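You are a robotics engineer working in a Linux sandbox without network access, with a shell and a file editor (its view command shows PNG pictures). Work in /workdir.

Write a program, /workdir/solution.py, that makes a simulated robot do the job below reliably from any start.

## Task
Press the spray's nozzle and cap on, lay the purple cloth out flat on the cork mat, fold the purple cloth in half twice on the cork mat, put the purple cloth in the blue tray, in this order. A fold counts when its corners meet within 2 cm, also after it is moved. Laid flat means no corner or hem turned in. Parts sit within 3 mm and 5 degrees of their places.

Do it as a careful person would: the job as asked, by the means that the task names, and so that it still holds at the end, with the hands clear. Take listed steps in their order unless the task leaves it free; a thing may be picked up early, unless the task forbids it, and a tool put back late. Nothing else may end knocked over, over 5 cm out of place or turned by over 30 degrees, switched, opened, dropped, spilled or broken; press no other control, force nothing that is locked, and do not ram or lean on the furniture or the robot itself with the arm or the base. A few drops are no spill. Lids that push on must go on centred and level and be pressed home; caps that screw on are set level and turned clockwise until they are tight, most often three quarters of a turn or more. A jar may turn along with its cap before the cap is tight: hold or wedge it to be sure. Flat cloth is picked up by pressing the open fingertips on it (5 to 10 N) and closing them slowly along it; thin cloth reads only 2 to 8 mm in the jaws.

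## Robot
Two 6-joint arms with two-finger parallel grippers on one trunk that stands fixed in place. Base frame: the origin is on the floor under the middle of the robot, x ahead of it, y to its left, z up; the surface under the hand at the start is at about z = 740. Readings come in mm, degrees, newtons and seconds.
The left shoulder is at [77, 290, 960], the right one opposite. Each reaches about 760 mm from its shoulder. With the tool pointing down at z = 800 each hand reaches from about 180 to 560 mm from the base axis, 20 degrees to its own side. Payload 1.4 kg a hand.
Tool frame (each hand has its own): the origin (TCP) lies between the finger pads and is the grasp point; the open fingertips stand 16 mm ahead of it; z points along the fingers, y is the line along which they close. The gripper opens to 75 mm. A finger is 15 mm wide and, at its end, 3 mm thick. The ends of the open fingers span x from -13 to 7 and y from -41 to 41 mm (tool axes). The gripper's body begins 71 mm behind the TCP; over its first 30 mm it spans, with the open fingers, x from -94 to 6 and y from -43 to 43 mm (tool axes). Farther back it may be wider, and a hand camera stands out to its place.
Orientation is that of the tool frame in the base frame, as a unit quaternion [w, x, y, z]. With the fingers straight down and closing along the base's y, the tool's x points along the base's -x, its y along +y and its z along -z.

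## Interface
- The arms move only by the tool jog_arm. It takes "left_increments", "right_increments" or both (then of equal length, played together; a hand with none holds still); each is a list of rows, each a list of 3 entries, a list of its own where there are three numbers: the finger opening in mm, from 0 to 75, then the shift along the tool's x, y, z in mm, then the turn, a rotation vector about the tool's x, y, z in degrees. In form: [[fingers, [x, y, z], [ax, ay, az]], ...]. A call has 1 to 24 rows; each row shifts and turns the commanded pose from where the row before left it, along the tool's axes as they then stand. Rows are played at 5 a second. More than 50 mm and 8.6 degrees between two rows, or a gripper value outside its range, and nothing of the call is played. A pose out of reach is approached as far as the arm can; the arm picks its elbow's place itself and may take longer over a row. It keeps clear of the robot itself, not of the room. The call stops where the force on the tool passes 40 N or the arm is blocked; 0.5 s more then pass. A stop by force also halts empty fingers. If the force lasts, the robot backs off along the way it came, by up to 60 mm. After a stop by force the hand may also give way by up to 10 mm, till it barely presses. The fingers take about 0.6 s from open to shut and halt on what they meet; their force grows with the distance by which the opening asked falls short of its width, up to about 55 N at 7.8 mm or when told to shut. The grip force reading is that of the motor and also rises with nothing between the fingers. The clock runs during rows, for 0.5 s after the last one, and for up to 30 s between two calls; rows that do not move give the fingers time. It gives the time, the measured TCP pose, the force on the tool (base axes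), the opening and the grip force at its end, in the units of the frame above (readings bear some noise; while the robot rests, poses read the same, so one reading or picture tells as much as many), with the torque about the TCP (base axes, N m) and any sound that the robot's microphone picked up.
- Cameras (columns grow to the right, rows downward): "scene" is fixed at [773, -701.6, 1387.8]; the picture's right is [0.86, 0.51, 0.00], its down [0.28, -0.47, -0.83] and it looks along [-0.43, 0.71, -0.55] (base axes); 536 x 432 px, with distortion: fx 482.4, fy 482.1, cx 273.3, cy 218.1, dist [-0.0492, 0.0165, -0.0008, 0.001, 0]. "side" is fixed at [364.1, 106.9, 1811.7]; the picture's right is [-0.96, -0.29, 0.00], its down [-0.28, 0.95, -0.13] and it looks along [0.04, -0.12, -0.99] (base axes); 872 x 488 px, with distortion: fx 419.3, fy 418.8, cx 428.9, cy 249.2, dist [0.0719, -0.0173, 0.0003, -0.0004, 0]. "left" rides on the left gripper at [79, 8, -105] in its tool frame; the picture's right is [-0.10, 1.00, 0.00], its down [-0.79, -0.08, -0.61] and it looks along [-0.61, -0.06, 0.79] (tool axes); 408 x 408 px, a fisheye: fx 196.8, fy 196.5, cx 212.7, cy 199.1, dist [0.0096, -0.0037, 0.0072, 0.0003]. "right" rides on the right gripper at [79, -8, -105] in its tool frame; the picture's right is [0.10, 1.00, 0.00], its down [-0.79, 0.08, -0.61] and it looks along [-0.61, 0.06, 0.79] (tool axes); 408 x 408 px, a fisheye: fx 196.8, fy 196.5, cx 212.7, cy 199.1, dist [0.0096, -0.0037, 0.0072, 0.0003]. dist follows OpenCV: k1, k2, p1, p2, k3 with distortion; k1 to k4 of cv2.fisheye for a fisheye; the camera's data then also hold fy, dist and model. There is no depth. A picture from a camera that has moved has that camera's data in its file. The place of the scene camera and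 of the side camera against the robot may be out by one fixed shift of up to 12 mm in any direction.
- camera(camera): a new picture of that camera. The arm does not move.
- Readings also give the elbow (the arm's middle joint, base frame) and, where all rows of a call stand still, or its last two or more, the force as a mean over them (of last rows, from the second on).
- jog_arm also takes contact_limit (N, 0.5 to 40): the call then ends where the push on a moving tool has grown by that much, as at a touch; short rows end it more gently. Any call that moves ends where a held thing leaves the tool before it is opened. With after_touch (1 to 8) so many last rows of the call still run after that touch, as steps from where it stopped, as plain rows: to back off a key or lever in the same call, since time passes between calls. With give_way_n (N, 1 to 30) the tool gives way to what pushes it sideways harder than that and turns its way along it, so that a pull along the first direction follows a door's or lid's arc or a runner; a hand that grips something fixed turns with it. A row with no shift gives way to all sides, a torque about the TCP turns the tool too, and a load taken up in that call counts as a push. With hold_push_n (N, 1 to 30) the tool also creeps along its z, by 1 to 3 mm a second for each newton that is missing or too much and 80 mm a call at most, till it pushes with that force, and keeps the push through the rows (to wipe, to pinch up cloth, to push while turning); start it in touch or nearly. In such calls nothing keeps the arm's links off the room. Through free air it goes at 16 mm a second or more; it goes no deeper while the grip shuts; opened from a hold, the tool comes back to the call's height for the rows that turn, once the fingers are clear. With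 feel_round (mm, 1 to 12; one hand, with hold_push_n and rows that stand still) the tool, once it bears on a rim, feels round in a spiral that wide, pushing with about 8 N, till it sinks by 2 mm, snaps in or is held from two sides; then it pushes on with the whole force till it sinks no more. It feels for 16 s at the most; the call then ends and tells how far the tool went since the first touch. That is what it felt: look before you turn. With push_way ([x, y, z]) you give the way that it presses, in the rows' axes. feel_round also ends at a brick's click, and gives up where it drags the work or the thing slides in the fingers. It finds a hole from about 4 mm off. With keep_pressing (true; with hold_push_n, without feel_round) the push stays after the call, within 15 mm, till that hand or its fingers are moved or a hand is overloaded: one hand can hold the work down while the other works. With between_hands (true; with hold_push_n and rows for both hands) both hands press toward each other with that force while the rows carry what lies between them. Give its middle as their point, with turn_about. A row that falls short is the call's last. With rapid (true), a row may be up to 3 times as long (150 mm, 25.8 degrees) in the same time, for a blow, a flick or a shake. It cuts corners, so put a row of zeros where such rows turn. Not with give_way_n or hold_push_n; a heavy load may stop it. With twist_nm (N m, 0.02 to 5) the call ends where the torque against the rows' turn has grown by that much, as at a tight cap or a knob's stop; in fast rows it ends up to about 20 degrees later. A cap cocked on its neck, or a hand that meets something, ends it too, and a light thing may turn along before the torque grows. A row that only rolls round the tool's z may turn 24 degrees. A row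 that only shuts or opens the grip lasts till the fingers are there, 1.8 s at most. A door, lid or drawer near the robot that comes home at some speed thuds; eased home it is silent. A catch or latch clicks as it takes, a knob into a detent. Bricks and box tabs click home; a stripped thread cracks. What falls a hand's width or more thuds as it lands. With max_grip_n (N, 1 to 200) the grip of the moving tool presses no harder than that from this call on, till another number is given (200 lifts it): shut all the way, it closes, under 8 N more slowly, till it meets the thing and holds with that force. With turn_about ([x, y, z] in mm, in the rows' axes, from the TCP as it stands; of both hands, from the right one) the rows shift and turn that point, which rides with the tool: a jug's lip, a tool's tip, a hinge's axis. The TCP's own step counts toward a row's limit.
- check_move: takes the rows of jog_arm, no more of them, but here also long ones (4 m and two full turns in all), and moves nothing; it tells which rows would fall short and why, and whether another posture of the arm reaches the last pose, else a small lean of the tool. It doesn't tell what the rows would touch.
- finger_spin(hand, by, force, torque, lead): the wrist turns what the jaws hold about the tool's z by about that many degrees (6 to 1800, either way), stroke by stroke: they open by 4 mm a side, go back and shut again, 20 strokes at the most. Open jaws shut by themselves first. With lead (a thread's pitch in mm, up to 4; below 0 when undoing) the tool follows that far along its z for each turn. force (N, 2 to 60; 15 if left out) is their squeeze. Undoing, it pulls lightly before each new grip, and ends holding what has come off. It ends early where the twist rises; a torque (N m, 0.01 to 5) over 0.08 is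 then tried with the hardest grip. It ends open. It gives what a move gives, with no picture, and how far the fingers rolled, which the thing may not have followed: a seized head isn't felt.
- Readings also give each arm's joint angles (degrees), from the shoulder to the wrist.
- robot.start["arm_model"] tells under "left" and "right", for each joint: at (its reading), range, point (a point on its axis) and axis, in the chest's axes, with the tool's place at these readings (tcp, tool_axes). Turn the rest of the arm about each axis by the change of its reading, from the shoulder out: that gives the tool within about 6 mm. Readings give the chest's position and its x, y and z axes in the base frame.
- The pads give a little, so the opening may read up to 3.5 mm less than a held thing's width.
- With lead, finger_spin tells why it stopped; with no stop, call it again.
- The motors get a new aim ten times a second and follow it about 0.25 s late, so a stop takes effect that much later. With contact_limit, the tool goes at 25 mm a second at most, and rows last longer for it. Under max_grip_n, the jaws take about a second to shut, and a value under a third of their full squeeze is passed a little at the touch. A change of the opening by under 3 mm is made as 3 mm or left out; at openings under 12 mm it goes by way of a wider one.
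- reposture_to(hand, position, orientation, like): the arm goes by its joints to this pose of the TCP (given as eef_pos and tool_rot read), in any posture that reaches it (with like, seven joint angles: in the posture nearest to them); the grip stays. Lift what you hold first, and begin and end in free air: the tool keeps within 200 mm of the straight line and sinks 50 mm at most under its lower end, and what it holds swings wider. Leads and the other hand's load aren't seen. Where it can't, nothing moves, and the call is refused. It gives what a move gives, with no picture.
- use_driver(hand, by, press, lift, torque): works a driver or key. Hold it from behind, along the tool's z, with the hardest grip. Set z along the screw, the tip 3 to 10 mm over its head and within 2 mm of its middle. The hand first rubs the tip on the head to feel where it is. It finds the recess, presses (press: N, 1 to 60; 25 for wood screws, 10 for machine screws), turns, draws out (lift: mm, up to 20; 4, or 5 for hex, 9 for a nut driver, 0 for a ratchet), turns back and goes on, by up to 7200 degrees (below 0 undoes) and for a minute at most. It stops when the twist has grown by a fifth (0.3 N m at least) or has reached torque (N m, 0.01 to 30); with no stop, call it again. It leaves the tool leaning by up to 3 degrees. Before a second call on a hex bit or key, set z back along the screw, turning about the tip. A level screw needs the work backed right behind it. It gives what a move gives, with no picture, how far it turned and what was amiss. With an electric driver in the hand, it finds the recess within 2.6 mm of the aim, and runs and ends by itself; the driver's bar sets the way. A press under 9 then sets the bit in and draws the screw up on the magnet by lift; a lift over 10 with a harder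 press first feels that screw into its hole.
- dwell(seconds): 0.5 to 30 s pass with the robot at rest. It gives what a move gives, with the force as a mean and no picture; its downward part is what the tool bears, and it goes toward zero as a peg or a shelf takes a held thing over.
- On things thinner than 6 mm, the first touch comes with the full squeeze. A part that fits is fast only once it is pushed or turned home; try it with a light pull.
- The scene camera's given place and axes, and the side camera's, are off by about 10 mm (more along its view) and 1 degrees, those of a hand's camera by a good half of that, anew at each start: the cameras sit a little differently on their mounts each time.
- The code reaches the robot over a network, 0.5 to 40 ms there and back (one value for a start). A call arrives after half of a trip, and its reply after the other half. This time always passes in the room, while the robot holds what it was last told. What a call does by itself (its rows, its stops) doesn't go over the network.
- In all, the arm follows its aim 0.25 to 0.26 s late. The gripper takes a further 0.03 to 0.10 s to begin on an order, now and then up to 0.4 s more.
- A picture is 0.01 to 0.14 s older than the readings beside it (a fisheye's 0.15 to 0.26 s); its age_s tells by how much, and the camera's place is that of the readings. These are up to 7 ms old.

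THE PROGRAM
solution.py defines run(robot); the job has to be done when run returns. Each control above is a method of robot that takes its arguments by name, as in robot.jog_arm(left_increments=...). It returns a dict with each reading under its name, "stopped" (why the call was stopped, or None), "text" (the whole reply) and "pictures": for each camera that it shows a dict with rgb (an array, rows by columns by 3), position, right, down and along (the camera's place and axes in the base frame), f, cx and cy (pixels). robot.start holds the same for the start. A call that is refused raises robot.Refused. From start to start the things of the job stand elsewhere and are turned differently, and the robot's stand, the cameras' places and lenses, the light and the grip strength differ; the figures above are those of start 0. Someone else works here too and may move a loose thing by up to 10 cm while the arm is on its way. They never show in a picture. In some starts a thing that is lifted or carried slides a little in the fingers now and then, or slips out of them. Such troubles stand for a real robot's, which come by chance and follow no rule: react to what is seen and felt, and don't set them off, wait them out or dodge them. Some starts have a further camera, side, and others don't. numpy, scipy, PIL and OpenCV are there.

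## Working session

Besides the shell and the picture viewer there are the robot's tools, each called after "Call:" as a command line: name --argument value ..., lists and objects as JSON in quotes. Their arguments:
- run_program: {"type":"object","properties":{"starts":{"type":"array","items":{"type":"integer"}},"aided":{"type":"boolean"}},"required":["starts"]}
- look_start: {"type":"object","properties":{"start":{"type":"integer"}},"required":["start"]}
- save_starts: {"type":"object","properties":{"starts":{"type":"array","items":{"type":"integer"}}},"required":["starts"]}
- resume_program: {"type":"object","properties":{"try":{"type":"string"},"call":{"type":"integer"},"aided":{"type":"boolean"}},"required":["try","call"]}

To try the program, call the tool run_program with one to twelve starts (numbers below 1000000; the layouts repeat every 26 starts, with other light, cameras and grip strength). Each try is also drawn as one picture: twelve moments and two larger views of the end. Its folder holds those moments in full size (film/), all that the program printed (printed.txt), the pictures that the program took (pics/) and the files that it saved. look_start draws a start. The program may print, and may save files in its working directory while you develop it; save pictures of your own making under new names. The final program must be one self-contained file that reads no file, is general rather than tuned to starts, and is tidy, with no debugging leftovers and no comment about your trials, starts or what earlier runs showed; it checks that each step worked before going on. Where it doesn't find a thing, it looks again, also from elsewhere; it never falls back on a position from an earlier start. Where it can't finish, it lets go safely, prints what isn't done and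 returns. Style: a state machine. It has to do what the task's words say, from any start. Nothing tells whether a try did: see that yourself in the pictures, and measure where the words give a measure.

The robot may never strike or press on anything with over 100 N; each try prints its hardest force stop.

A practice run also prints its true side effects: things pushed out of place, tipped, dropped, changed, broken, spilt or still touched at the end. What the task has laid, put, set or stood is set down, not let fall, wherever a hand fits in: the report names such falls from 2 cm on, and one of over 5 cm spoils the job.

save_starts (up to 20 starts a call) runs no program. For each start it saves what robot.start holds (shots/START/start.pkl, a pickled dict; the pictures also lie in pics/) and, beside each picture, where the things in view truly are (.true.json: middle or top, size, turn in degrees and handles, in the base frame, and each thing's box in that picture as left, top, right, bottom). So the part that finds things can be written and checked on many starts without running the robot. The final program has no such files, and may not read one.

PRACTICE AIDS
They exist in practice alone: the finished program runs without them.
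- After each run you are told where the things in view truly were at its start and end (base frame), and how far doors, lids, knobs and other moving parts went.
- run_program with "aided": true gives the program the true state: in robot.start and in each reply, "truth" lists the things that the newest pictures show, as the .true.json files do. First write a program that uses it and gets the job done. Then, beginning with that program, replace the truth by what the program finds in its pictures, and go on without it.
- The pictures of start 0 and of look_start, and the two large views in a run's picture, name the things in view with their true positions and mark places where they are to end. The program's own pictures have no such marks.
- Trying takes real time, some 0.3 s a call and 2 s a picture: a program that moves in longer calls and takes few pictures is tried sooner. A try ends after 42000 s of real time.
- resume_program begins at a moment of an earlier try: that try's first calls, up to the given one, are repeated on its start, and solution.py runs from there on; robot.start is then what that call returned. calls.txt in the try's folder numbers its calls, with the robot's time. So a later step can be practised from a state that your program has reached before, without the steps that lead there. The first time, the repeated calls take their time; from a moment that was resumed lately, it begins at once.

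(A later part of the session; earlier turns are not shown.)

```bash
cd /workdir && cat /tmp/fl && wc -l src/*.py | tail -40
```

```text
LOOP=1;HANDS=1;NOSPRAY=1;TMAX=1200;M1=22;PAR.update(short=190,quarter=220,long=60);DRAW=dict(fold1=dict(a1=['low','low','high'],lean1=[15.,28.]),fold2=dict(early2=[0.,24.]))
    27 src/exp_prim.py
    43 src/exp_rake.py
    26 src/exp_rel.py
    38 src/exp_scoop.py
     7 src/exp_spray.py
    35 src/exp_sq.py
    65 src/exp_tow.py
    16 src/exp_two.py
    21 src/exp_watch.py
   309 src/fold.py
   176 src/fold_crease.py
   228 src/fold_ctx10.py
   305 src/fold_ctx15.py
   301 src/fold_ctx16.py
   286 src/fold_ctx18.py
   297 src/fold_ctx19.py
   281 src/fold_ctx20.py
   176 src/fold_old.py
   208 src/fold_slay.py
   242 src/fold_twohand.py
   328 src/job.py
   301 src/job_crease.py
   302 src/job_ctx10.py
   320 src/job_ctx15.py
   327 src/job_ctx16.py
   324 src/job_ctx18.py
   326 src/job_ctx19.py
   327 src/job_ctx20.py
   302 src/job_old.py
   302 src/job_slay.py
   138 src/kin.py
    26 src/main.py
   183 src/parts.py
   182 src/plan.py
   162 src/plan_ctx20.py
   142 src/slay.py
   262 src/spray.py
   262 src/spray_ctx20.py
    70 src/view.py
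 10490 total
```

```bash
cd /workdir && cat src/fold.py
```

```text
# ---------------------------------------------------------------- folding and stowing
# For a fold, corners are taken by their edges, led over an arc and laid on the other corners.

class Hold:
    """A corner of the cloth, from which one edge runs along a way and the other to a side.

    To take it, one finger pins the cloth at a depth and an inset while the other rakes the edge that lies across the way toward it.
    The hand's yaw is chosen so that it can afterwards come back by a turn."""

    OUTSIDE = 10.0

    def __init__(self, corner, way, side, depth, inset=14.0, turn=0.0):
        self.corner, self.way, self.side = corner, way, side
        self.depth, self.inset, self.turn = depth, inset, turn

    @classmethod
    def on(cls, quad, way, side, *place):
        """The hold at that corner of a quadrangle whose edges run nearest to a way and a side."""
        axis = np.abs(unit(quad.ways) @ way).argmax() % 2
        line = unit(quad.ways[axis] - quad.ways[axis + 2])
        way = line * np.sign(line @ way)
        side = np.cross(UP, way) * np.sign(np.cross(UP, way) @ side)
        return cls(quad.corners[(quad.corners @ (way + side)).argmin()], way, side, *place)

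    @property
    def pin(self):
        return self.corner + self.way * self.depth + self.side * self.inset

    def grid(self, onward, aside):
        """Points on the mat at distances from the corner; rows run along the way."""
        return at_height(self.corner, MAT_Z + 2.0) + onward[:, None, None] * self.way + aside[None, :, None] * self.side

    def sight(self, views, sideways=True, reach=70.0):
        """Put the corner where views show it, within reach of where it was taken to be."""
        steps = np.arange(-reach, reach + 20.0)
        grid = self.grid(steps, steps)
        cloth, ground = (np.max([view.sample(kind(view.image), grid) for view in views], axis=0) for kind in (purple, bare))
        patches = blobs(ndimage.binary_opening((cloth > 0.5) & (ground < 0.5), iterations=2), 400)
        if not patches:
            raise Failed("the cloth's corner is not to be seen")
        cells = np.argwhere(patches[0])
        tip, edges = cells[cells.sum(1).argmin()], []
        for axis in (0, 1):
            lines = np.arange(tip[1 - axis] + 6, min(tip[1 - axis] + 30, len(steps)))
            edges.append(np.median(patches[0].argmax(axis)[lines]) if len(lines) else tip[axis])
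        onward, aside = (tip + edges) / 2.0 + steps[0] - 0.5
        self.corner = self.corner + onward * self.way + aside * self.side * sideways
        tag(views[-1], 'corner'); log('   corner', ints([onward, aside]), at_corner(self))

    def crease(self, view):
        """How far from the corner a view shows the crease of a fold."""
        steps = np.arange(220.0, 80.0, -1.0)
        cloth = view.sample(purple(view.image), self.grid(steps, np.arange(15.0, 55.0)) + UP * 4.0) > 0.5
        return np.median(steps[cloth.argmax(0)])


def rake_postures(holds):
    """Postures with level jaws that close along the holds' ways."""
    tilts = np.arange(-35.0, 56.0, 2.5)
    options = {arm: np.vstack([tool_axes(np.full_like(tilts, heading(hold.way) + turn), tilts) for turn in (-90.0, 90.0)])
               for arm, hold in holds.items()}
    yaws = {arm: heading(-options[arm][..., 0]) for arm in holds}
    spots = {arm: hold.pin - hold.way * hold.depth * 0.7 for arm, hold in holds.items()}
    costs = {arm: np.tile((tilts - 12.0) ** 2 / 40.0, 2) + 0.2 * np.abs(wrap(yaws[arm] - outward(arm, hold.pin)))
             + 1000.0 * (np.abs(wrap(yaws[arm] - hold.turn + arm.kin.sign * 25.0)) > 105.0)
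             + 1000.0 * (arm.rig.tray.beside(spots[arm]) < 28.0) for arm, hold in holds.items()}
    return spots, *best_postures(spots, options, costs, (0.0, 60.0))


def rake(rig, holds, postures, dip, push, clear=14.0, lead=2.0):
    """Press the fingertips down, the raking one a dip lower, and shut the jaws toward the pins.

    The hand leads against the finger's friction, and presses less as the jaws come together."""
    def pose(arm, opening, height, ahead=0.0, share=1.0):
        way = holds[arm].way
        axes = from_rotvec(np.cross(way, UP) * np.degrees(share * dip / max(opening, 16.0))) @ postures[arm]
        return tip_pose(holds[arm].pin + way * (ahead - opening / 2.0) + UP * (height - dip / 2.0), axes)

    def command(arm, goal, force):
        give = arm.kin.deflection(arm.q, arm.LINK_GIVE + arm.MOTOR_GIVE) * -force
        (point, axes), (aim, aim_axes) = hovers[arm], arm.aimed
        return goal[0] + aim - point + give[:3], from_rotvec(give[3:]) @ aim_axes @ axes.T @ goal[1]

    first = max(hold.depth + hold.OUTSIDE for hold in holds.values())
    hovers = {arm: pose(arm, first, clear) for arm in holds}
    rig.play({arm: path(arm.aimed, hovers[arm], 15.0) + [None] for arm in holds}, dict.fromkeys(holds, [first]))
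    for _ in range(2):
        settle(rig, hovers)
    rows = [(first, height, 0.0, 1.0, push * share) for height, share in zip([7.0] + [2.0] * 5, (0.0, 0.0, 0.5, 1.0, 1.0, 1.0))]
    for k, opening in enumerate(np.linspace(first, SHUT, 10)[1:]):
        share = np.interp(opening, (4.0, 16.0), (0.25, 1.0))
        rows.append((opening, 2.0, lead * min(k + 1, 3) * share, share, push * share))
    rows += rows[-1:] * 3
    poses, done = {arm: [command(arm, pose(arm, *row[:4]), row[4]) for row in rows] for arm in holds}, 0
    while done < len(rows):
        done += slip_row(rig.play({arm: poses[arm][done:] for arm in holds}, dict.fromkeys(holds, [row[0] for row in rows[done:]]),
                                  exact=True, max_grip_n=200.0)) or len(rows)
    log('   rake', [(arm.side[0], h.depth, yt(postures[arm]), ints(rot(2, -heading(h.way)) @ (tip_of(arm.pose) - h.pin)), arm.width, round(arm.force[2])) for arm, h in holds.items()])


def take(rig, seen, holds, layers=1):
    """Look at corners from close by, take them and lift them a little. A hand that gets nothing tries again, farther in."""
    empty = holds
    for views in (seen.views, [], []):
        spots, postures, cost = rake_postures(empty)
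        if cost > 1000.0:
            raise Failed("the cloth's corners are out of reach")
        for arm, view in hover(rig, seen, spots, postures).items():
            holds[arm].sight(views + [view], bool(views), 28.0 if views else 45.0)
        rake(rig, empty, postures, (1.3, PAR['dip2'])[layers - 1], PAR['pushes'][layers - 1], lead=PAR['leads'][layers - 1])
        rig.play({arm: path(arm.pose, (arm.point + UP * 14.0 + hold.way * PAR['slack'][layers - 1], arm.axes)) for arm, hold in empty.items()})
        held('taken', holds)
        empty = {arm: hold for arm, hold in holds.items() if arm not in holding(rig)}
        if not empty:
            return
        for arm, hold in empty.items():
            arm.fingers(30.0, 3)
            hold.depth += 4.0
    raise Failed("the fingers did not get the cloth")


def let_fall(rig, ways, opening, heights, sweeps=(0.0, 0.0)):
    """Open the jaws forward along ways, level them, and sweep on, so that the rear finger lays the held edges over.

    The heights, over the mat, are that of the sweep and the least for the front finger."""
    plans = {}
    for (arm, way), sweep in zip(ways.items(), map(float, sweeps)):
        start, first = tip_of(arm.aimed), arm.aimed[1]
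        front = first[:, 1] * np.sign(first[:, 1] @ way)
        lean = -np.degrees(np.arcsin(front[2]))
        rows = [(width, 0.0, 0.0) for width in np.linspace(SHUT, opening, 5)[1:]] + [(opening, share, 0.0) for share in (0.25, 0.5, 0.75, 1.0)]
        rows += [(opening, 1.0, onward) for onward in np.linspace(0.0, sweep, 7)[1:]] * (sweep > 0.0)
        plans[arm] = []
        for width, share, onward in rows:
            turn = leaning(np.eye(3), way, -share * np.clip(lean, 0.0, 33.0))
            reach = turn @ front * width
            rear = max(start[2] + share * (MAT_Z + heights[0] - start[2]) * (sweep > 0.0), MAT_Z + heights[1] - reach[2])
            plans[arm].append(tip_pose(at_height(start, rear) + way * onward + reach / 2.0, turn @ first))
    rig.play(plans, dict.fromkeys(ways, [row[0] for row in rows]))
    rise(rig, list(ways), UP * 50.0)


def put_back(rig, arm, hold):
    """Lay a corner down where it was taken."""
    rig.play({arm: path(arm.aimed, tip_pose(hold.pin + UP * 10.0, arm.aimed[1]), 12.0)})
    let_fall(rig, {arm: -hold.way}, 24.0, (0.0, 0.0))
    lying('put', {arm: hold})


def take_pair(rig, seen, hold):
    """Take two corners that lie on each other with the right hand. The left hand's camera shows if the lower one stays behind."""
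    arm = rig.right
    for _ in range(3):
        take(rig, seen, {arm: hold}, 2)
        rise(rig, [arm], UP * 30.0 + hold.way * PAR['slack'][2])
        glide(rig, {rig.left: (hold.corner + vec(-60.0, 200.0, 190.0), tool_axes(-50.0, 15.0))})
        view, spots = rig.left.glimpse(), hold.grid(np.arange(14.0, 36.0), np.arange(6.0, 26.0))
        cloth, ground = (np.mean(view.sample(kind(view.image), spots) > 0.5) for kind in (purple, bare))
        lying('far', {arm: Hold.on(Quad(seen), -hold.way, hold.side, 0.)}, False); tag(view, 'under'); log('   under', round(float(cloth), 2), round(float(ground), 2)); held('lifted', {arm: hold})
        if arm in holding(rig) and ground >= cloth:
            return
        put_back(rig, arm, hold)
        hold.depth += PAR['more2']
    raise Failed("the fingers did not get both layers")


def leaning(axes, way, degrees):
    """A posture leaned so that the hand's body leads along a way."""
    return from_rotvec(np.cross(UP, way) * degrees) @ axes


def drag(rig, tips):
    """Bring the fingertips, with the cloth, exactly to points close by."""
    poses = {arm: tip_pose(tip, arm.aimed[1]) for arm, tip in tips.items()}
    if all(strain(arm, *pose, spare=1.0) < 1000.0 for arm, pose in poses.items()):
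        rig.play({arm: path(arm.aimed, pose, 9.0) for arm, pose in poses.items()})
    else:
        carry(rig, {arm: [tip] for arm, tip in tips.items()}, {arm: [arm.aimed[1]] for arm in tips}, 9.0)
    settle(rig, {arm: tip_pose(tip, arm.aimed[1]) for arm, tip in tips.items()})


def lay_on(rig, goals, tips, views, half, opening, heights, past):
    """From short of their goals, draw held corners on and let them fall. Returns how far the crease was from the goals.

    A grip gathers more or less cloth, so the crease tells better than the hand how far there is to go."""
    halves = np.array([goal.crease(view) for goal, view in zip(goals.values(), views)])
    onward = np.clip(1.25 * (halves - half) + 9.0, 0.0, 36.0)
    lying('short', goals, False); [tag(view, 'short') for view in views]; log('   crease', halves, onward)
    drag(rig, {arm: tips[arm] - goal.way * more for (arm, goal), more in zip(goals.items(), onward)})
    lying('down', goals, False)
    sweeps = [(tip_of(arm.pose) - goal.corner) @ goal.way + past for arm, goal in goals.items()]
    let_fall(rig, {arm: -goal.way for arm, goal in goals.items()}, opening, heights, np.maximum(sweeps, 8.0))
    lying('laid', goals)
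    return halves


def fold_away(rig, holds, goals, pull):
    """Draw the cloth nearer by its held near corners, and lay these on the far ones."""
    def go(starts, ends, stages, step=16.0):
        """Stages are shares of the ways from starts to ends, heights and leans."""
        carry(rig, {arm: [starts[arm] + (ends[arm] - starts[arm]) * share + UP * height for share, height, _ in stages] for arm in holds},
              {arm: [leaning(postures[arm], -back, lean) for *_, lean in stages] for arm in holds}, step)

    def ends():
        return {arm: goal.pin + goal.way * (24.0 - PAR['overs'][0]) - goal.side * PAR['out1'][arm is rig.right] for arm, goal in goals.items()}

    postures = {arm: tool_axes(heading(-arm.axes[:, 0]), 12.0) for arm in holds}
    first = {arm: at_height(tip_of(arm.pose), MAT_Z) for arm in holds}
    back = -sum(hold.way for hold in holds.values()) / 2.0
    level = np.clip(min(point[0] for point in first.values()) - 235.0, 0.0, pull)
    starts, top = {arm: point + back * level for arm, point in first.items()}, max(22.0, np.sqrt((pull - level) * 330.0))
    go(first, starts, [(0.03, 22.0, 0.0), (0.35, 22.0, 0.0), (0.7, 22.0, 0.0), (1.0, 22.0, 0.0), (1.0, top, 0.0)], 14.0)
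    for goal in goals.values():
        goal.corner = goal.corner + back * max(pull - 15.0, 0.0)
    held('pulled', holds); lying('far', goals, False)
    go(starts, ends(), [(share, max(height, top * (share < 0.45)), 0.0) for share, height in PAR['arc1'][0]])
    for arm, goal in goals.items():
        goal.sight([arm.glimpse()])
    go(starts, ends(), [(share, height, PAR['lean1']) for share, height in PAR['arc1'][1]], 10.0)
    tips = {arm: end + UP * PAR['hx'] for arm, end in ends().items()}
    drag(rig, tips)
    return lay_on(rig, goals, tips, [arm.glimpse() for arm in goals], PAR['half'][0], *PAR['fall1'])


def fold_across(rig, hold, goal):
    """Lay the held end of the once folded cloth on its other end.

    The hand swings low and wide about the loose end of the new crease, so that the rest of the flap rolls over after it.
    A stage is the hand's bearing from there, its height, its distance against that at the start, and its turn, lean and added tilt."""
    arm = rig.right
    start, end = at_height(tip_of(arm.pose), MAT_Z), goal.pin + goal.way * (24.0 - PAR['overs'][1]) - goal.side * PAR['out2']
    first, middle = np.degrees(np.arcsin(-arm.axes[2, 0])), (start + end + goal.way * PAR['early2']) / 2.0
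    leans = np.arange(PAR['lean2'], -11.0, -5.0)
    last = np.array([leaning(tool_axes(heading(hold.way) + 90.0, first - 15.0), hold.way, lean) for lean in leans])
    most = leans[(strain(arm, *tip_pose(end - goal.way * 24.0 + UP * 14.0, last)) + np.arange(len(leans)) * 10.0).argmin()]
    log('   lean', most)
    points, postures = [], []
    for bearing, height, share, turn, lean, tilt in PAR['arc2']:
        level = np.sqrt(share ** 2 - (max(height - 14.0, 0.0) / norm(start - middle)) ** 2)
        points.append(middle + rot(2, bearing) @ (start - middle) * level + UP * height)
        postures.append(rot(2, turn) @ leaning(tool_axes(heading(hold.way) + 90.0, first + tilt), hold.way, min(lean, most)))
    carry(rig, {arm: points}, {arm: postures}, 13.0)
    both('arc', arm, hold, goal, postures[-1])
    tips = {arm: end + UP * PAR['h2']}
    drag(rig, tips)
    glide(rig, {rig.left: (middle + vec(-60.0, 60.0, 200.0), tool_axes(-45.0, 17.0))})
    return lay_on(rig, {arm: goal}, tips, [rig.left.look()], PAR['half'][1], *PAR['fall2'])


def over_tray(rig, sights):
    """Views by the left hand's camera from places (x, y from the mat's middle) and yaws, one after the other."""
    for x, y, yaw in sights:
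        pose = vec(min(rig.mat.centre[0], 500.0) + x, rig.mat.centre[1] + y, 1000.0), tool_axes(yaw, 35.0)
        glide(rig, {rig.left: pose, rig.right: home(rig.right)}, {rig.left: [OPEN]})
        yield rig.left.look()


def find_tray(rig):
    """Place the tray by the left hand's camera and the fixed ones, from as many places as it takes."""
    views = [view for view in map(rig.look, rig.fixed) if view.placed]
    for view in over_tray(rig, [(0.0, 260.0, 15.0), (-60.0, 300.0, 0.0), (20.0, 150.0, 40.0)]):
        views.append(view)
        tray = Tray.find([view], rig.mat) or Tray.find(views, rig.mat)
        if tray is not None:
            return tray
    raise Failed("the tray is not to be seen")


def take_apex(rig, seen, arm):
    """Take the twice folded cloth by the corner where its creases meet. Returns the way that this corner points."""
    corner, inside, outside = Hold.on(Quad(seen), along(0.0), along(-90.0), 0.0), 24.0, 16.0
    way = -unit(corner.way + corner.side)
    apex = seen.points[(seen.points @ way).argmax()]
    _, postures, cost = rake_postures({arm: Hold(apex, -way, corner.side, inside, 0.0, 70.0)})
    if cost > 1000.0:
        raise Failed("the folded cloth is out of reach")
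    tips = {arm: apex - way * (inside - outside) / 2.0}
    hover(rig, seen, tips, postures)
    lower(rig, tips, postures, inside + outside, 26.0, 2)
    stack('before', arm)
    stroke(rig, {arm: -way * ((inside + outside) / 2.0 + PAR['lead3'])}, (inside + outside, SHUT), 8.0)
    check_grip(rig, [arm], inside + outside)
    stack('rake', arm)
    return way


def tow(rig, arm, way):
    """Draw the folded cloth by its apex over the tray's corner, and lay it down inside.

    It trails in line with its diagonal, so that no layer is pulled askew. The hand turns with it."""
    start, stages = tip_of(arm.aimed), []
    for x, y, z in PAR['track']:
        stages.append(at_height(rig.tray.centre, MAT_Z) + rig.tray.axes @ vec(min(x, 746.0 - rig.tray.centre[0]), y, z))
    track = np.array(waypoints([start, start + along(heading(way) - 50.0) * 40.0 + UP * 22.0] + stages, 5.0))
    turns = [heading(way)]
    for step in np.diff(track, axis=0):
        turns.append(turns[-1] + np.degrees(np.cross(along(turns[-1]), step)[2] / 125.0))
    yaws = np.maximum(np.array(turns) - 90.0, np.interp(rig.tray.local(track)[:, 1], *PAR['yaws']))
    tilts = np.clip((norm((track - arm.kin.base)[:, :2]) - 470.0) / 4.2, 12.0, 52.0)
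    wishes = np.array([tool_axes(yaw, tilt) @ rot(2, yaw + 90.0 - turn) for yaw, tilt, turn in zip(yaws, tilts, turns)])
    picks = np.arange(len(track))[::-8][::-1]
    log('   turns', ints(np.array(turns)[picks]), ints(yaws[picks]))
    for part in np.split(picks, np.searchsorted(rig.tray.local(track[picks])[:, 1], PAR['parts'])):
        carry(rig, {arm: track[part]}, {arm: wishes[part]}, 14.0)
        stack('tow', arm, wishes[part[-1]])
    let_fall(rig, {arm: along(90.0)}, *PAR['fall3'])
    stack('free', arm)
```

```bash
cd /workdir && cat src/job.py src/main.py
```

```text
# ---------------------------------------------------------------- the job

class Job:
    """The state machine. Each state does one step, checks it and returns the next state."""

    # Places over the mat's middle (x, y outward, z) and postures (yaw, tilt, lean) from which a hand sees the mat.
    SIGHTS = [(-80, 250, 250, -20, 0, 0), (-20, 150, 200, -60, 15, 0), (40, 130, 185, 20, 25, 10), (-60, 110, 130, -90, -15, 10),
              (-60, 120, 230, 40, -10, -15), (60, 200, 220, -30, 35, 0), (-110, 170, 185, -30, 10, -20)]
    # Places (x, y from the mat's middle) and postures (yaw, tilt) from which the right hand sees the spray's parts.
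    LOOKOUTS = [(-150, -230, -15, 0), (-40, -330, 35, 20), (0, -150, -45, 20), (60, -200, -10, 35), (-100, -100, 0, 10),
                (-100, -380, 60, -5), (-140, -140, -70, -15)]

    def __init__(self, robot):
        self.rig = Rig(robot)
        self.left, self.right = self.rig.arms
        self.loose = [Nozzle, Cap]
        self.bottle = self.part = self.seen = self.hold = self.goal = None
        self.held_last, self.areas = [], []
        self.visits, self.recheck = {}, self.locate_tray

    def count(self, name, most):
        """Count one more go at something, and give up if there have been too many."""
        self.visits[name] = self.visits.get(name, 0) + 1
        if self.visits[name] > most:
            raise GiveUp(f"{name} did not work in {most} goes")
        return self.visits[name]

    def calibrate(self):
        """Find the mat, and fit both arms' models and the fixed cameras to it."""
        rig = self.rig
        self.count("finding the mat", 3)
        rig.mat = Mat.find([View(rig.picture(name)) for name in rig.fixed])
        if rig.mat is None:
            raise Failed("the mat is not to be seen")
        middle = vec(np.clip(rig.mat.centre[0], 420.0, 470.0), *rig.mat.centre[1:])
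        glide(rig, {arm: home(arm) for arm in rig.arms}, {arm: [OPEN] for arm in rig.arms})
        for arm in rig.arms:
            side = arm.kin.sign
            for x, y, z, yaw, tilt, lean in self.SIGHTS:
                pose = middle + vec(x, side * y, z), tool_axes(side * yaw, tilt, side * lean)
                if arm.margin(*pose) > 2.0:
                    glide(rig, {arm: pose})
                    arm.look()
            glide(rig, {arm: home(arm)})
            if len(arm.model.poses) < 4:
                raise Failed(f"the {arm.side} hand's camera does not show the mat")
        return self.find_parts

    def find_parts(self):
        """Look over the bench for the bottle and the loose parts."""
        rig, arm, kind = self.rig, self.right, self.loose[0]
        go = self.count(f"putting the {kind.name} on", 9)
        views = [rig.look("scene")]
        views = views if rig.fixed["scene"] is not None else []
        wanted = [each for each in (Cap, Bottle, Nozzle) if each in self.loose + [Bottle] and not isinstance(arm.held, each)]
        rig.posts = {}
        for x, y, yaw, tilt in self.LOOKOUTS:
            pose = vec(max(min(rig.mat.centre[0], 500.0) + x, 290.0), rig.mat.centre[1] + y, 985.0), tool_axes(yaw, tilt)
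            if strain(arm, *pose) < 1000.0:
                glide(rig, {arm: pose}, None if arm.held else {arm: [OPEN]})
                views.append(arm.look())
            if len(views) > 3:
                found = {}
                for each in wanted:
                    found[each] = each.find(views, rig.mat, [part for part in found.values() if part])
                if all(found.values()):
                    break
        st('found', 'bottle', 'nozzle', 'cap')
        rig.posts = {part.name: part.post for part in found.values() if part}
        if found[Bottle] is None:
            raise Failed("the bottle is not to be seen standing on the bench")
        self.bottle, self.part = found[Bottle], found.get(kind)
        self.bottle.orient(views)
        return self.push_part if arm.held else self.inspect_part if self.part else self.check_part

    def inspect_part(self):
        """See from close by how the part rests."""
        arm, part, views = self.right, self.part, []
        out = outward(arm, part.centre)
        for turn in (-35.0, 35.0, None, 90.0, -90.0):
            turn = wrap(2.0 * (heading(self.part.axis) - out)) / 2.0 if turn is None else turn
            views.append(peek(arm, part.centre, out + turn))
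            if len(views) > 1:
                self.part = type(part).rested(views, self.rig.mat, part.centre, (3.5, 1.5, 0.5, 0.2))
                log('   inspect', self.part.centre, self.part.axis, [round(self.part.agreement(view), 2) for view in views])
                st('seen', part.name)
                if max(self.part.agreement(view) for view in views[-2:]) < 0.6:
                    raise Failed(f"the {part.name} is not where it was seen")
                if self.part.orient(views):
                    self.rig.posts[part.name] = self.part.post
                    return self.take_part if self.part.axis[2] < -0.7 else self.turn_part
        raise Failed(f"the {part.name}'s open end is not to be seen")

    def turn_part(self):
        self.count(f"standing the {self.part.name} up", 8)
        self.part = turn_over(self.right, self.part)
        return self.inspect_part

    def take_part(self):
        """Pick the standing part up with a tilt of the hand that also suits the push."""
        arm, part = self.right, self.part
        picks = grasp_poses(arm, part, FINE)[1] + 0.1 * np.abs(wrap(FINE_YAWS - outward(arm, part.centre)))
        puts = pressing_costs(arm, self.bottle, part.seat + part.hold, FINE)
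        costs = picks + puts.reshape(-1, 72).min(1).repeat(72) + np.abs(FINE_TILTS - 10.0)
        log('   take', yt(FINE[costs.argmin()]), costs.min(), picks[costs.argmin()])
        awkward = costs.min() > puts.min() + 100.0 or FINE_TILTS[costs.argmin()] > max(FINE_TILTS[puts.argmin()], 10.0) + 6.0
        if awkward and norm(part.centre - free_spot(self.rig, part)) > 80.0:
            self.count(f"fetching the {part.name}", 4)
            grasp(arm, part, FINE[(picks + np.abs(FINE_TILTS - 10.0)).argmin()])
            self.part = type(part)(put_aside(arm) + UP * part.height)
            return self.inspect_part
        grasp(arm, part, FINE[costs.argmin()])
        return self.push_part

    def push_part(self):
        if not push_on(self.right, self.bottle):
            put_aside(self.right)
            raise Failed("the part did not go on the bottle")
        let_go(self.right)
        return self.check_part

    def check_part(self):
        """Measure how high the part sits on the bottle."""
        arm, bottle, kind = self.right, self.bottle, self.loose[0]
        views = [peek(arm, bottle.foot + UP * 80.0, outward(arm, bottle.centre) + turn) for turn in (55.0, -55.0)]
        bottle.fit(views, (3.0, 1.0, 0.3, 0.1))
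        self.rig.posts["bottle"] = bottle.post
        seat = bottle.foot + UP * (kind.seat + kind.length / 2)
        part = kind(seat + UP * 8.0, -UP).fit(views, (3.5, 1.0, 0.3, 0.1), [UP])
        proud = part.centre[2] - seat[2]
        log('RESULT', kind.name, part.centre - seat, [round(each.agreement(view), 2) for view in views for each in (part, bottle)])
        st('end', kind.name, 'bottle')
        if max(part.agreement(view) for view in views) < 0.45:
            raise Failed(f"the {kind.name} is not on the bottle")
        if proud > 1.8 and self.count(f"pressing the {kind.name} home", 99) <= 3:
            press_home(arm, bottle, kind)
            return self.check_part
        if proud > 3.0:
            raise GiveUp(f"the {kind.name} sits {proud:.0f} mm too high")
        self.loose.pop(0)
        return self.find_parts if self.loose else self.locate_tray

    def locate_tray(self):
        self.count("finding the tray", 4)
        self.rig.tray = find_tray(self.rig)
        return self.look_at_cloth

    def shun_bottle(self, margin):
        place, radius, top = self.bottle.post
        self.rig.posts = {"bottle": (place, radius + margin, top + margin / 2.0 - Cap.length),
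                          "cap": (place, Cap.radius + margin, top + margin / 2.0)}

    def on_mat(self, points):
        return (np.abs(self.rig.mat.local(points)) < MAT_HALF + 6.0).all()

    def near_holds(self, quad):
        return {arm: Hold.on(quad, along(0.0), along(-90.0 * arm.kin.sign), PAR['depth1']) for arm in self.rig.arms}

    def look_at_cloth(self):
        """Tell from the cloth's outline whether it lies flat on the mat, or else how to open it further."""
        self.count("laying the cloth flat", 70)
        self.recheck = self.look_at_cloth
        self.shun_bottle(22.0)
        seen = self.seen = survey(self.rig)
        quad = Quad(seen)
        show(seen, quad, 'look')
        leeway = min(sum(area > 0.9 for area in self.areas), 3)
        straight = quad.sides.min() > SIDE - 20.0 - leeway and max(quad.gaps.max(), quad.wobble) < 13.5 + leeway / 2.0
        if straight and seen.area > 0.928 - 0.003 * leeway and self.on_mat(quad.corners) and rake_postures(self.near_holds(quad))[2] < 1000.0:
            self.held_last, self.areas = [], []
            return self.fold_first
        self.areas.append(seen.area)
        stuck = len(self.areas) > 4 and max(self.areas[-4:]) < min(max(self.areas[:-4]) + 0.03, 0.88)
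        away = np.abs(self.rig.mat.local(seen.centre)).max() > 170.0
        return self.fetch_cloth if stuck or away else self.spread_cloth

    def fetch_cloth(self):
        """Bring the cloth to the mat with one hand, which also shakes its folds out."""
        self.held_last, self.areas = [], []
        fetch(self.rig, self.seen, sorted(self.seen.corners, key=lambda corner: norm(corner.point - self.rig.mat.centre) + corner.angle))
        return self.look_at_cloth

    def spread_cloth(self):
        """Spread the cloth from two corners. While it stays doubled, pinch farther in, which takes the upper layer alone."""
        doubled = len(self.areas) > 1 and self.areas[-1] < min(self.areas[-2] + 0.05, 0.72)
        draw('spread')
        if doubled:
            return self.spread_from(self.seen.corners, 46.0, 44.0)
        return self.spread_from(self.seen.corners, *((20.0, 36.0) if self.seen.area > 0.66 else (26.0, 44.0)), self.seen.area > PAR['rakefrom'])

    def spread_from(self, corners, depth, opening, by_edges=False):
        rig = self.rig
        grips = choose_grips(rig, self.seen, corners, self.held_last, depth, by_edges)
        if grips is None:
            return self.fetch_cloth
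        unlike, tips, postures, holds = grips
        mark(tips, unlike, holds)
        self.held_last = list(tips.values())
        if holds:
            self.held_last = spread_by_edges(rig, self.seen, holds)
        else:
            self.held_last = spread_by_pinches(rig, self.seen, tips, postures, opening)
        return self.look_at_cloth

    def fold_first(self):
        """Fold the near edge onto the far one, and leave the strip at the near side of the mat."""
        rig, quad = self.rig, Quad(self.seen)
        self.count("folding the cloth", 14)
        before(); draw('fold1')
        self.shun_bottle(8.0)
        holds = self.near_holds(quad)
        take(rig, self.seen, holds)
        goals = {arm: Hold.on(quad, along(180.0), hold.side, hold.depth) for arm, hold in holds.items()}
        fold_away(rig, holds, goals, max(quad.corners[:, 0].max() - strip_edge(rig), 0.0))
        self.goals = list(goals.values())
        log('   GOALS', [np.r_[g.corner[:2], g.way[:2], g.side[:2]].round(2).tolist() for g in self.goals])
        return self.check_first

    def check_first(self):
        """Where one half juts out beyond the other, the outline is wider or longer than half the cloth."""
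        self.recheck = self.check_first
        self.seen = survey(self.rig)
        quad = Quad(self.seen)
        show(self.seen, quad, 'fold1')
        short, long = np.sort(quad.sides).reshape(2, 2)
        if not (self.on_mat(quad.corners) and 110.0 < short[0] and short[1] < PAR["short"] and SIDE - 40.0 < long[0] and long[1] < SIDE + PAR['long']):
            return self.start_over("the first fold's corners do not meet", self.open_strip)
        return self.take_end

    def open_strip(self):
        """Spread the once folded cloth from the corners of its upper half."""
        return self.spread_from([corner for corner in self.seen.corners if corner.point[0] > self.seen.centre[0]], 36.0, 44.0)

    def open_square(self):
        """Shake the twice folded cloth out from the loose corner of its top layer."""
        loose = along(-45.0 if self.on_mat(self.seen.centre) else -110.0)
        fetch(self.rig, self.seen, sorted(self.seen.corners, key=lambda corner: -corner.point @ loose), 42.0)
        return self.look_at_cloth

    def take_end(self):
        """Take the strip's left end by its loose corners."""
        self.count("taking the folded cloth's end", 24)
        draw('fold2')
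        self.hold, self.goal = (Hold.on(Quad(self.seen), along(way), along(180.0), PAR['depth2'], PAR['inset2']) for way in (-90.0, 90.0))
        self.goal.sight(self.seen.views)
        take_pair(self.rig, self.seen, self.hold)
        self.goal.depth = self.hold.depth
        return self.fold_second

    def fold_second(self):
        """Fold the strip's left end onto its right one."""
        fold_across(self.rig, self.hold, self.goal)
        log('   GOAL2', [np.r_[g.corner[:2], g.way[:2], g.side[:2]].round(2).tolist() for g in (self.hold, self.goal)])
        return self.check_second

    def neat(self, quad):
        """Whether an outline is that of four layers with their corners together."""
        return 128.0 < quad.sides.min() and quad.sides.max() < PAR['quarter']

    def check_second(self):
        self.recheck = self.check_second
        self.seen = survey(self.rig)
        quad = Quad(self.seen)
        show(self.seen, quad, 'fold2')
        if not (self.on_mat(quad.corners) and self.neat(quad)):
            return self.start_over("the second fold's corners do not meet", self.open_square)
        return self.stow_cloth

    def stow_cloth(self):
        rig = self.rig
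        self.count("putting the cloth in the tray", 10)
        rig.tray = find_tray(rig)
        draw('stow')
        way = take_apex(rig, self.seen, self.left)
        self.recheck = self.look_at_cloth
        tow(rig, self.left, way)
        return self.check_tray

    def check_tray(self):
        """See that the cloth lies inside the tray and is still folded."""
        rig = self.rig
        self.recheck = self.check_tray
        views = list(over_tray(rig, [(30.0, 230.0, 25.0), (20.0, 370.0, -10.0)]))
        seen = outline_in(views, self.seen.plan, Tray.FLOOR + 3.0)
        if seen is None:
            return self.start_over("the cloth is not in the tray", self.look_at_cloth)
        self.seen = seen
        quad = Quad(seen)
        show(seen, quad, 'tray')
        if np.abs(rig.tray.local(seen.points)).max() > Tray.HALF + 4.0 or not self.neat(quad):
            return self.start_over("the cloth does not lie folded in the tray", self.open_square)
        return self.finish

    def start_over(self, reason, state):
        print(f"{reason}: laying it out again")
        self.held_last, self.areas, self.recheck = [], [], self.look_at_cloth
        return state

    def finish(self):
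        glide(self.rig, {arm: home(arm) for arm in self.rig.arms})
        print("The nozzle and the cap are on, and the cloth lies in the tray, folded twice.")

    def recover(self):
        """Get the hands clear after a step that did not work, and start again from what is to be seen."""
        rig = self.rig
        if rig.mat is None:
            return self.calibrate
        if not self.loose:
            self.put_cloth_down()
        for arm in rig.arms:
            if arm.held is None and arm.width < 30.0:
                arm.fingers(arm.width + 20.0, 3)
            if arm.point[2] < 940.0:
                arm.move(at_height(arm.point, min(arm.point[2] + 100.0, 950.0)), arm.axes, step=15.0)
        return self.find_parts if self.loose else self.recheck

    def put_cloth_down(self):
        """Lay down a cloth that is still held."""
        arms = holding(self.rig)
        if len(arms) == 2:
            self.rig.play({arm: path(arm.aimed, tip_pose(at_height(tip_of(arm.aimed), MAT_Z + 25.0), arm.aimed[1]), 20.0) for arm in arms})
            release(self.rig, arms)
        elif arms:
            other = self.left if arms[0] is self.right else self.right
            glide(self.rig, {other: home(other)}, {other: [OPEN]})
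            drape(self.rig, arms[0])

    def stand_down(self, reason):
        """Let go of everything safely and tell what is left undone."""
        try:
            if self.right.held is not None:
                put_aside(self.right)
            self.recover()
        except (Failed, self.rig.robot.Refused) as trouble:
            print(f"The hands could not be got clear: {trouble}")
        undone = [f"the {kind.name} is not on" for kind in self.loose] + ["the cloth does not lie folded twice in the tray"]
        print(f"Not done: {', '.join(undone)} ({reason}).")


def run(robot):
    job = Job(robot)
    state = job.calibrate
    try:
        while state is not None:
            try:
                state = state()
            except (Failed, robot.Refused) as trouble:
                print(f"{state.__name__}: {trouble}")
                job.count("recovering", 60)
                state = job.recover
    except GiveUp as reason:
        job.stand_down(reason)
```

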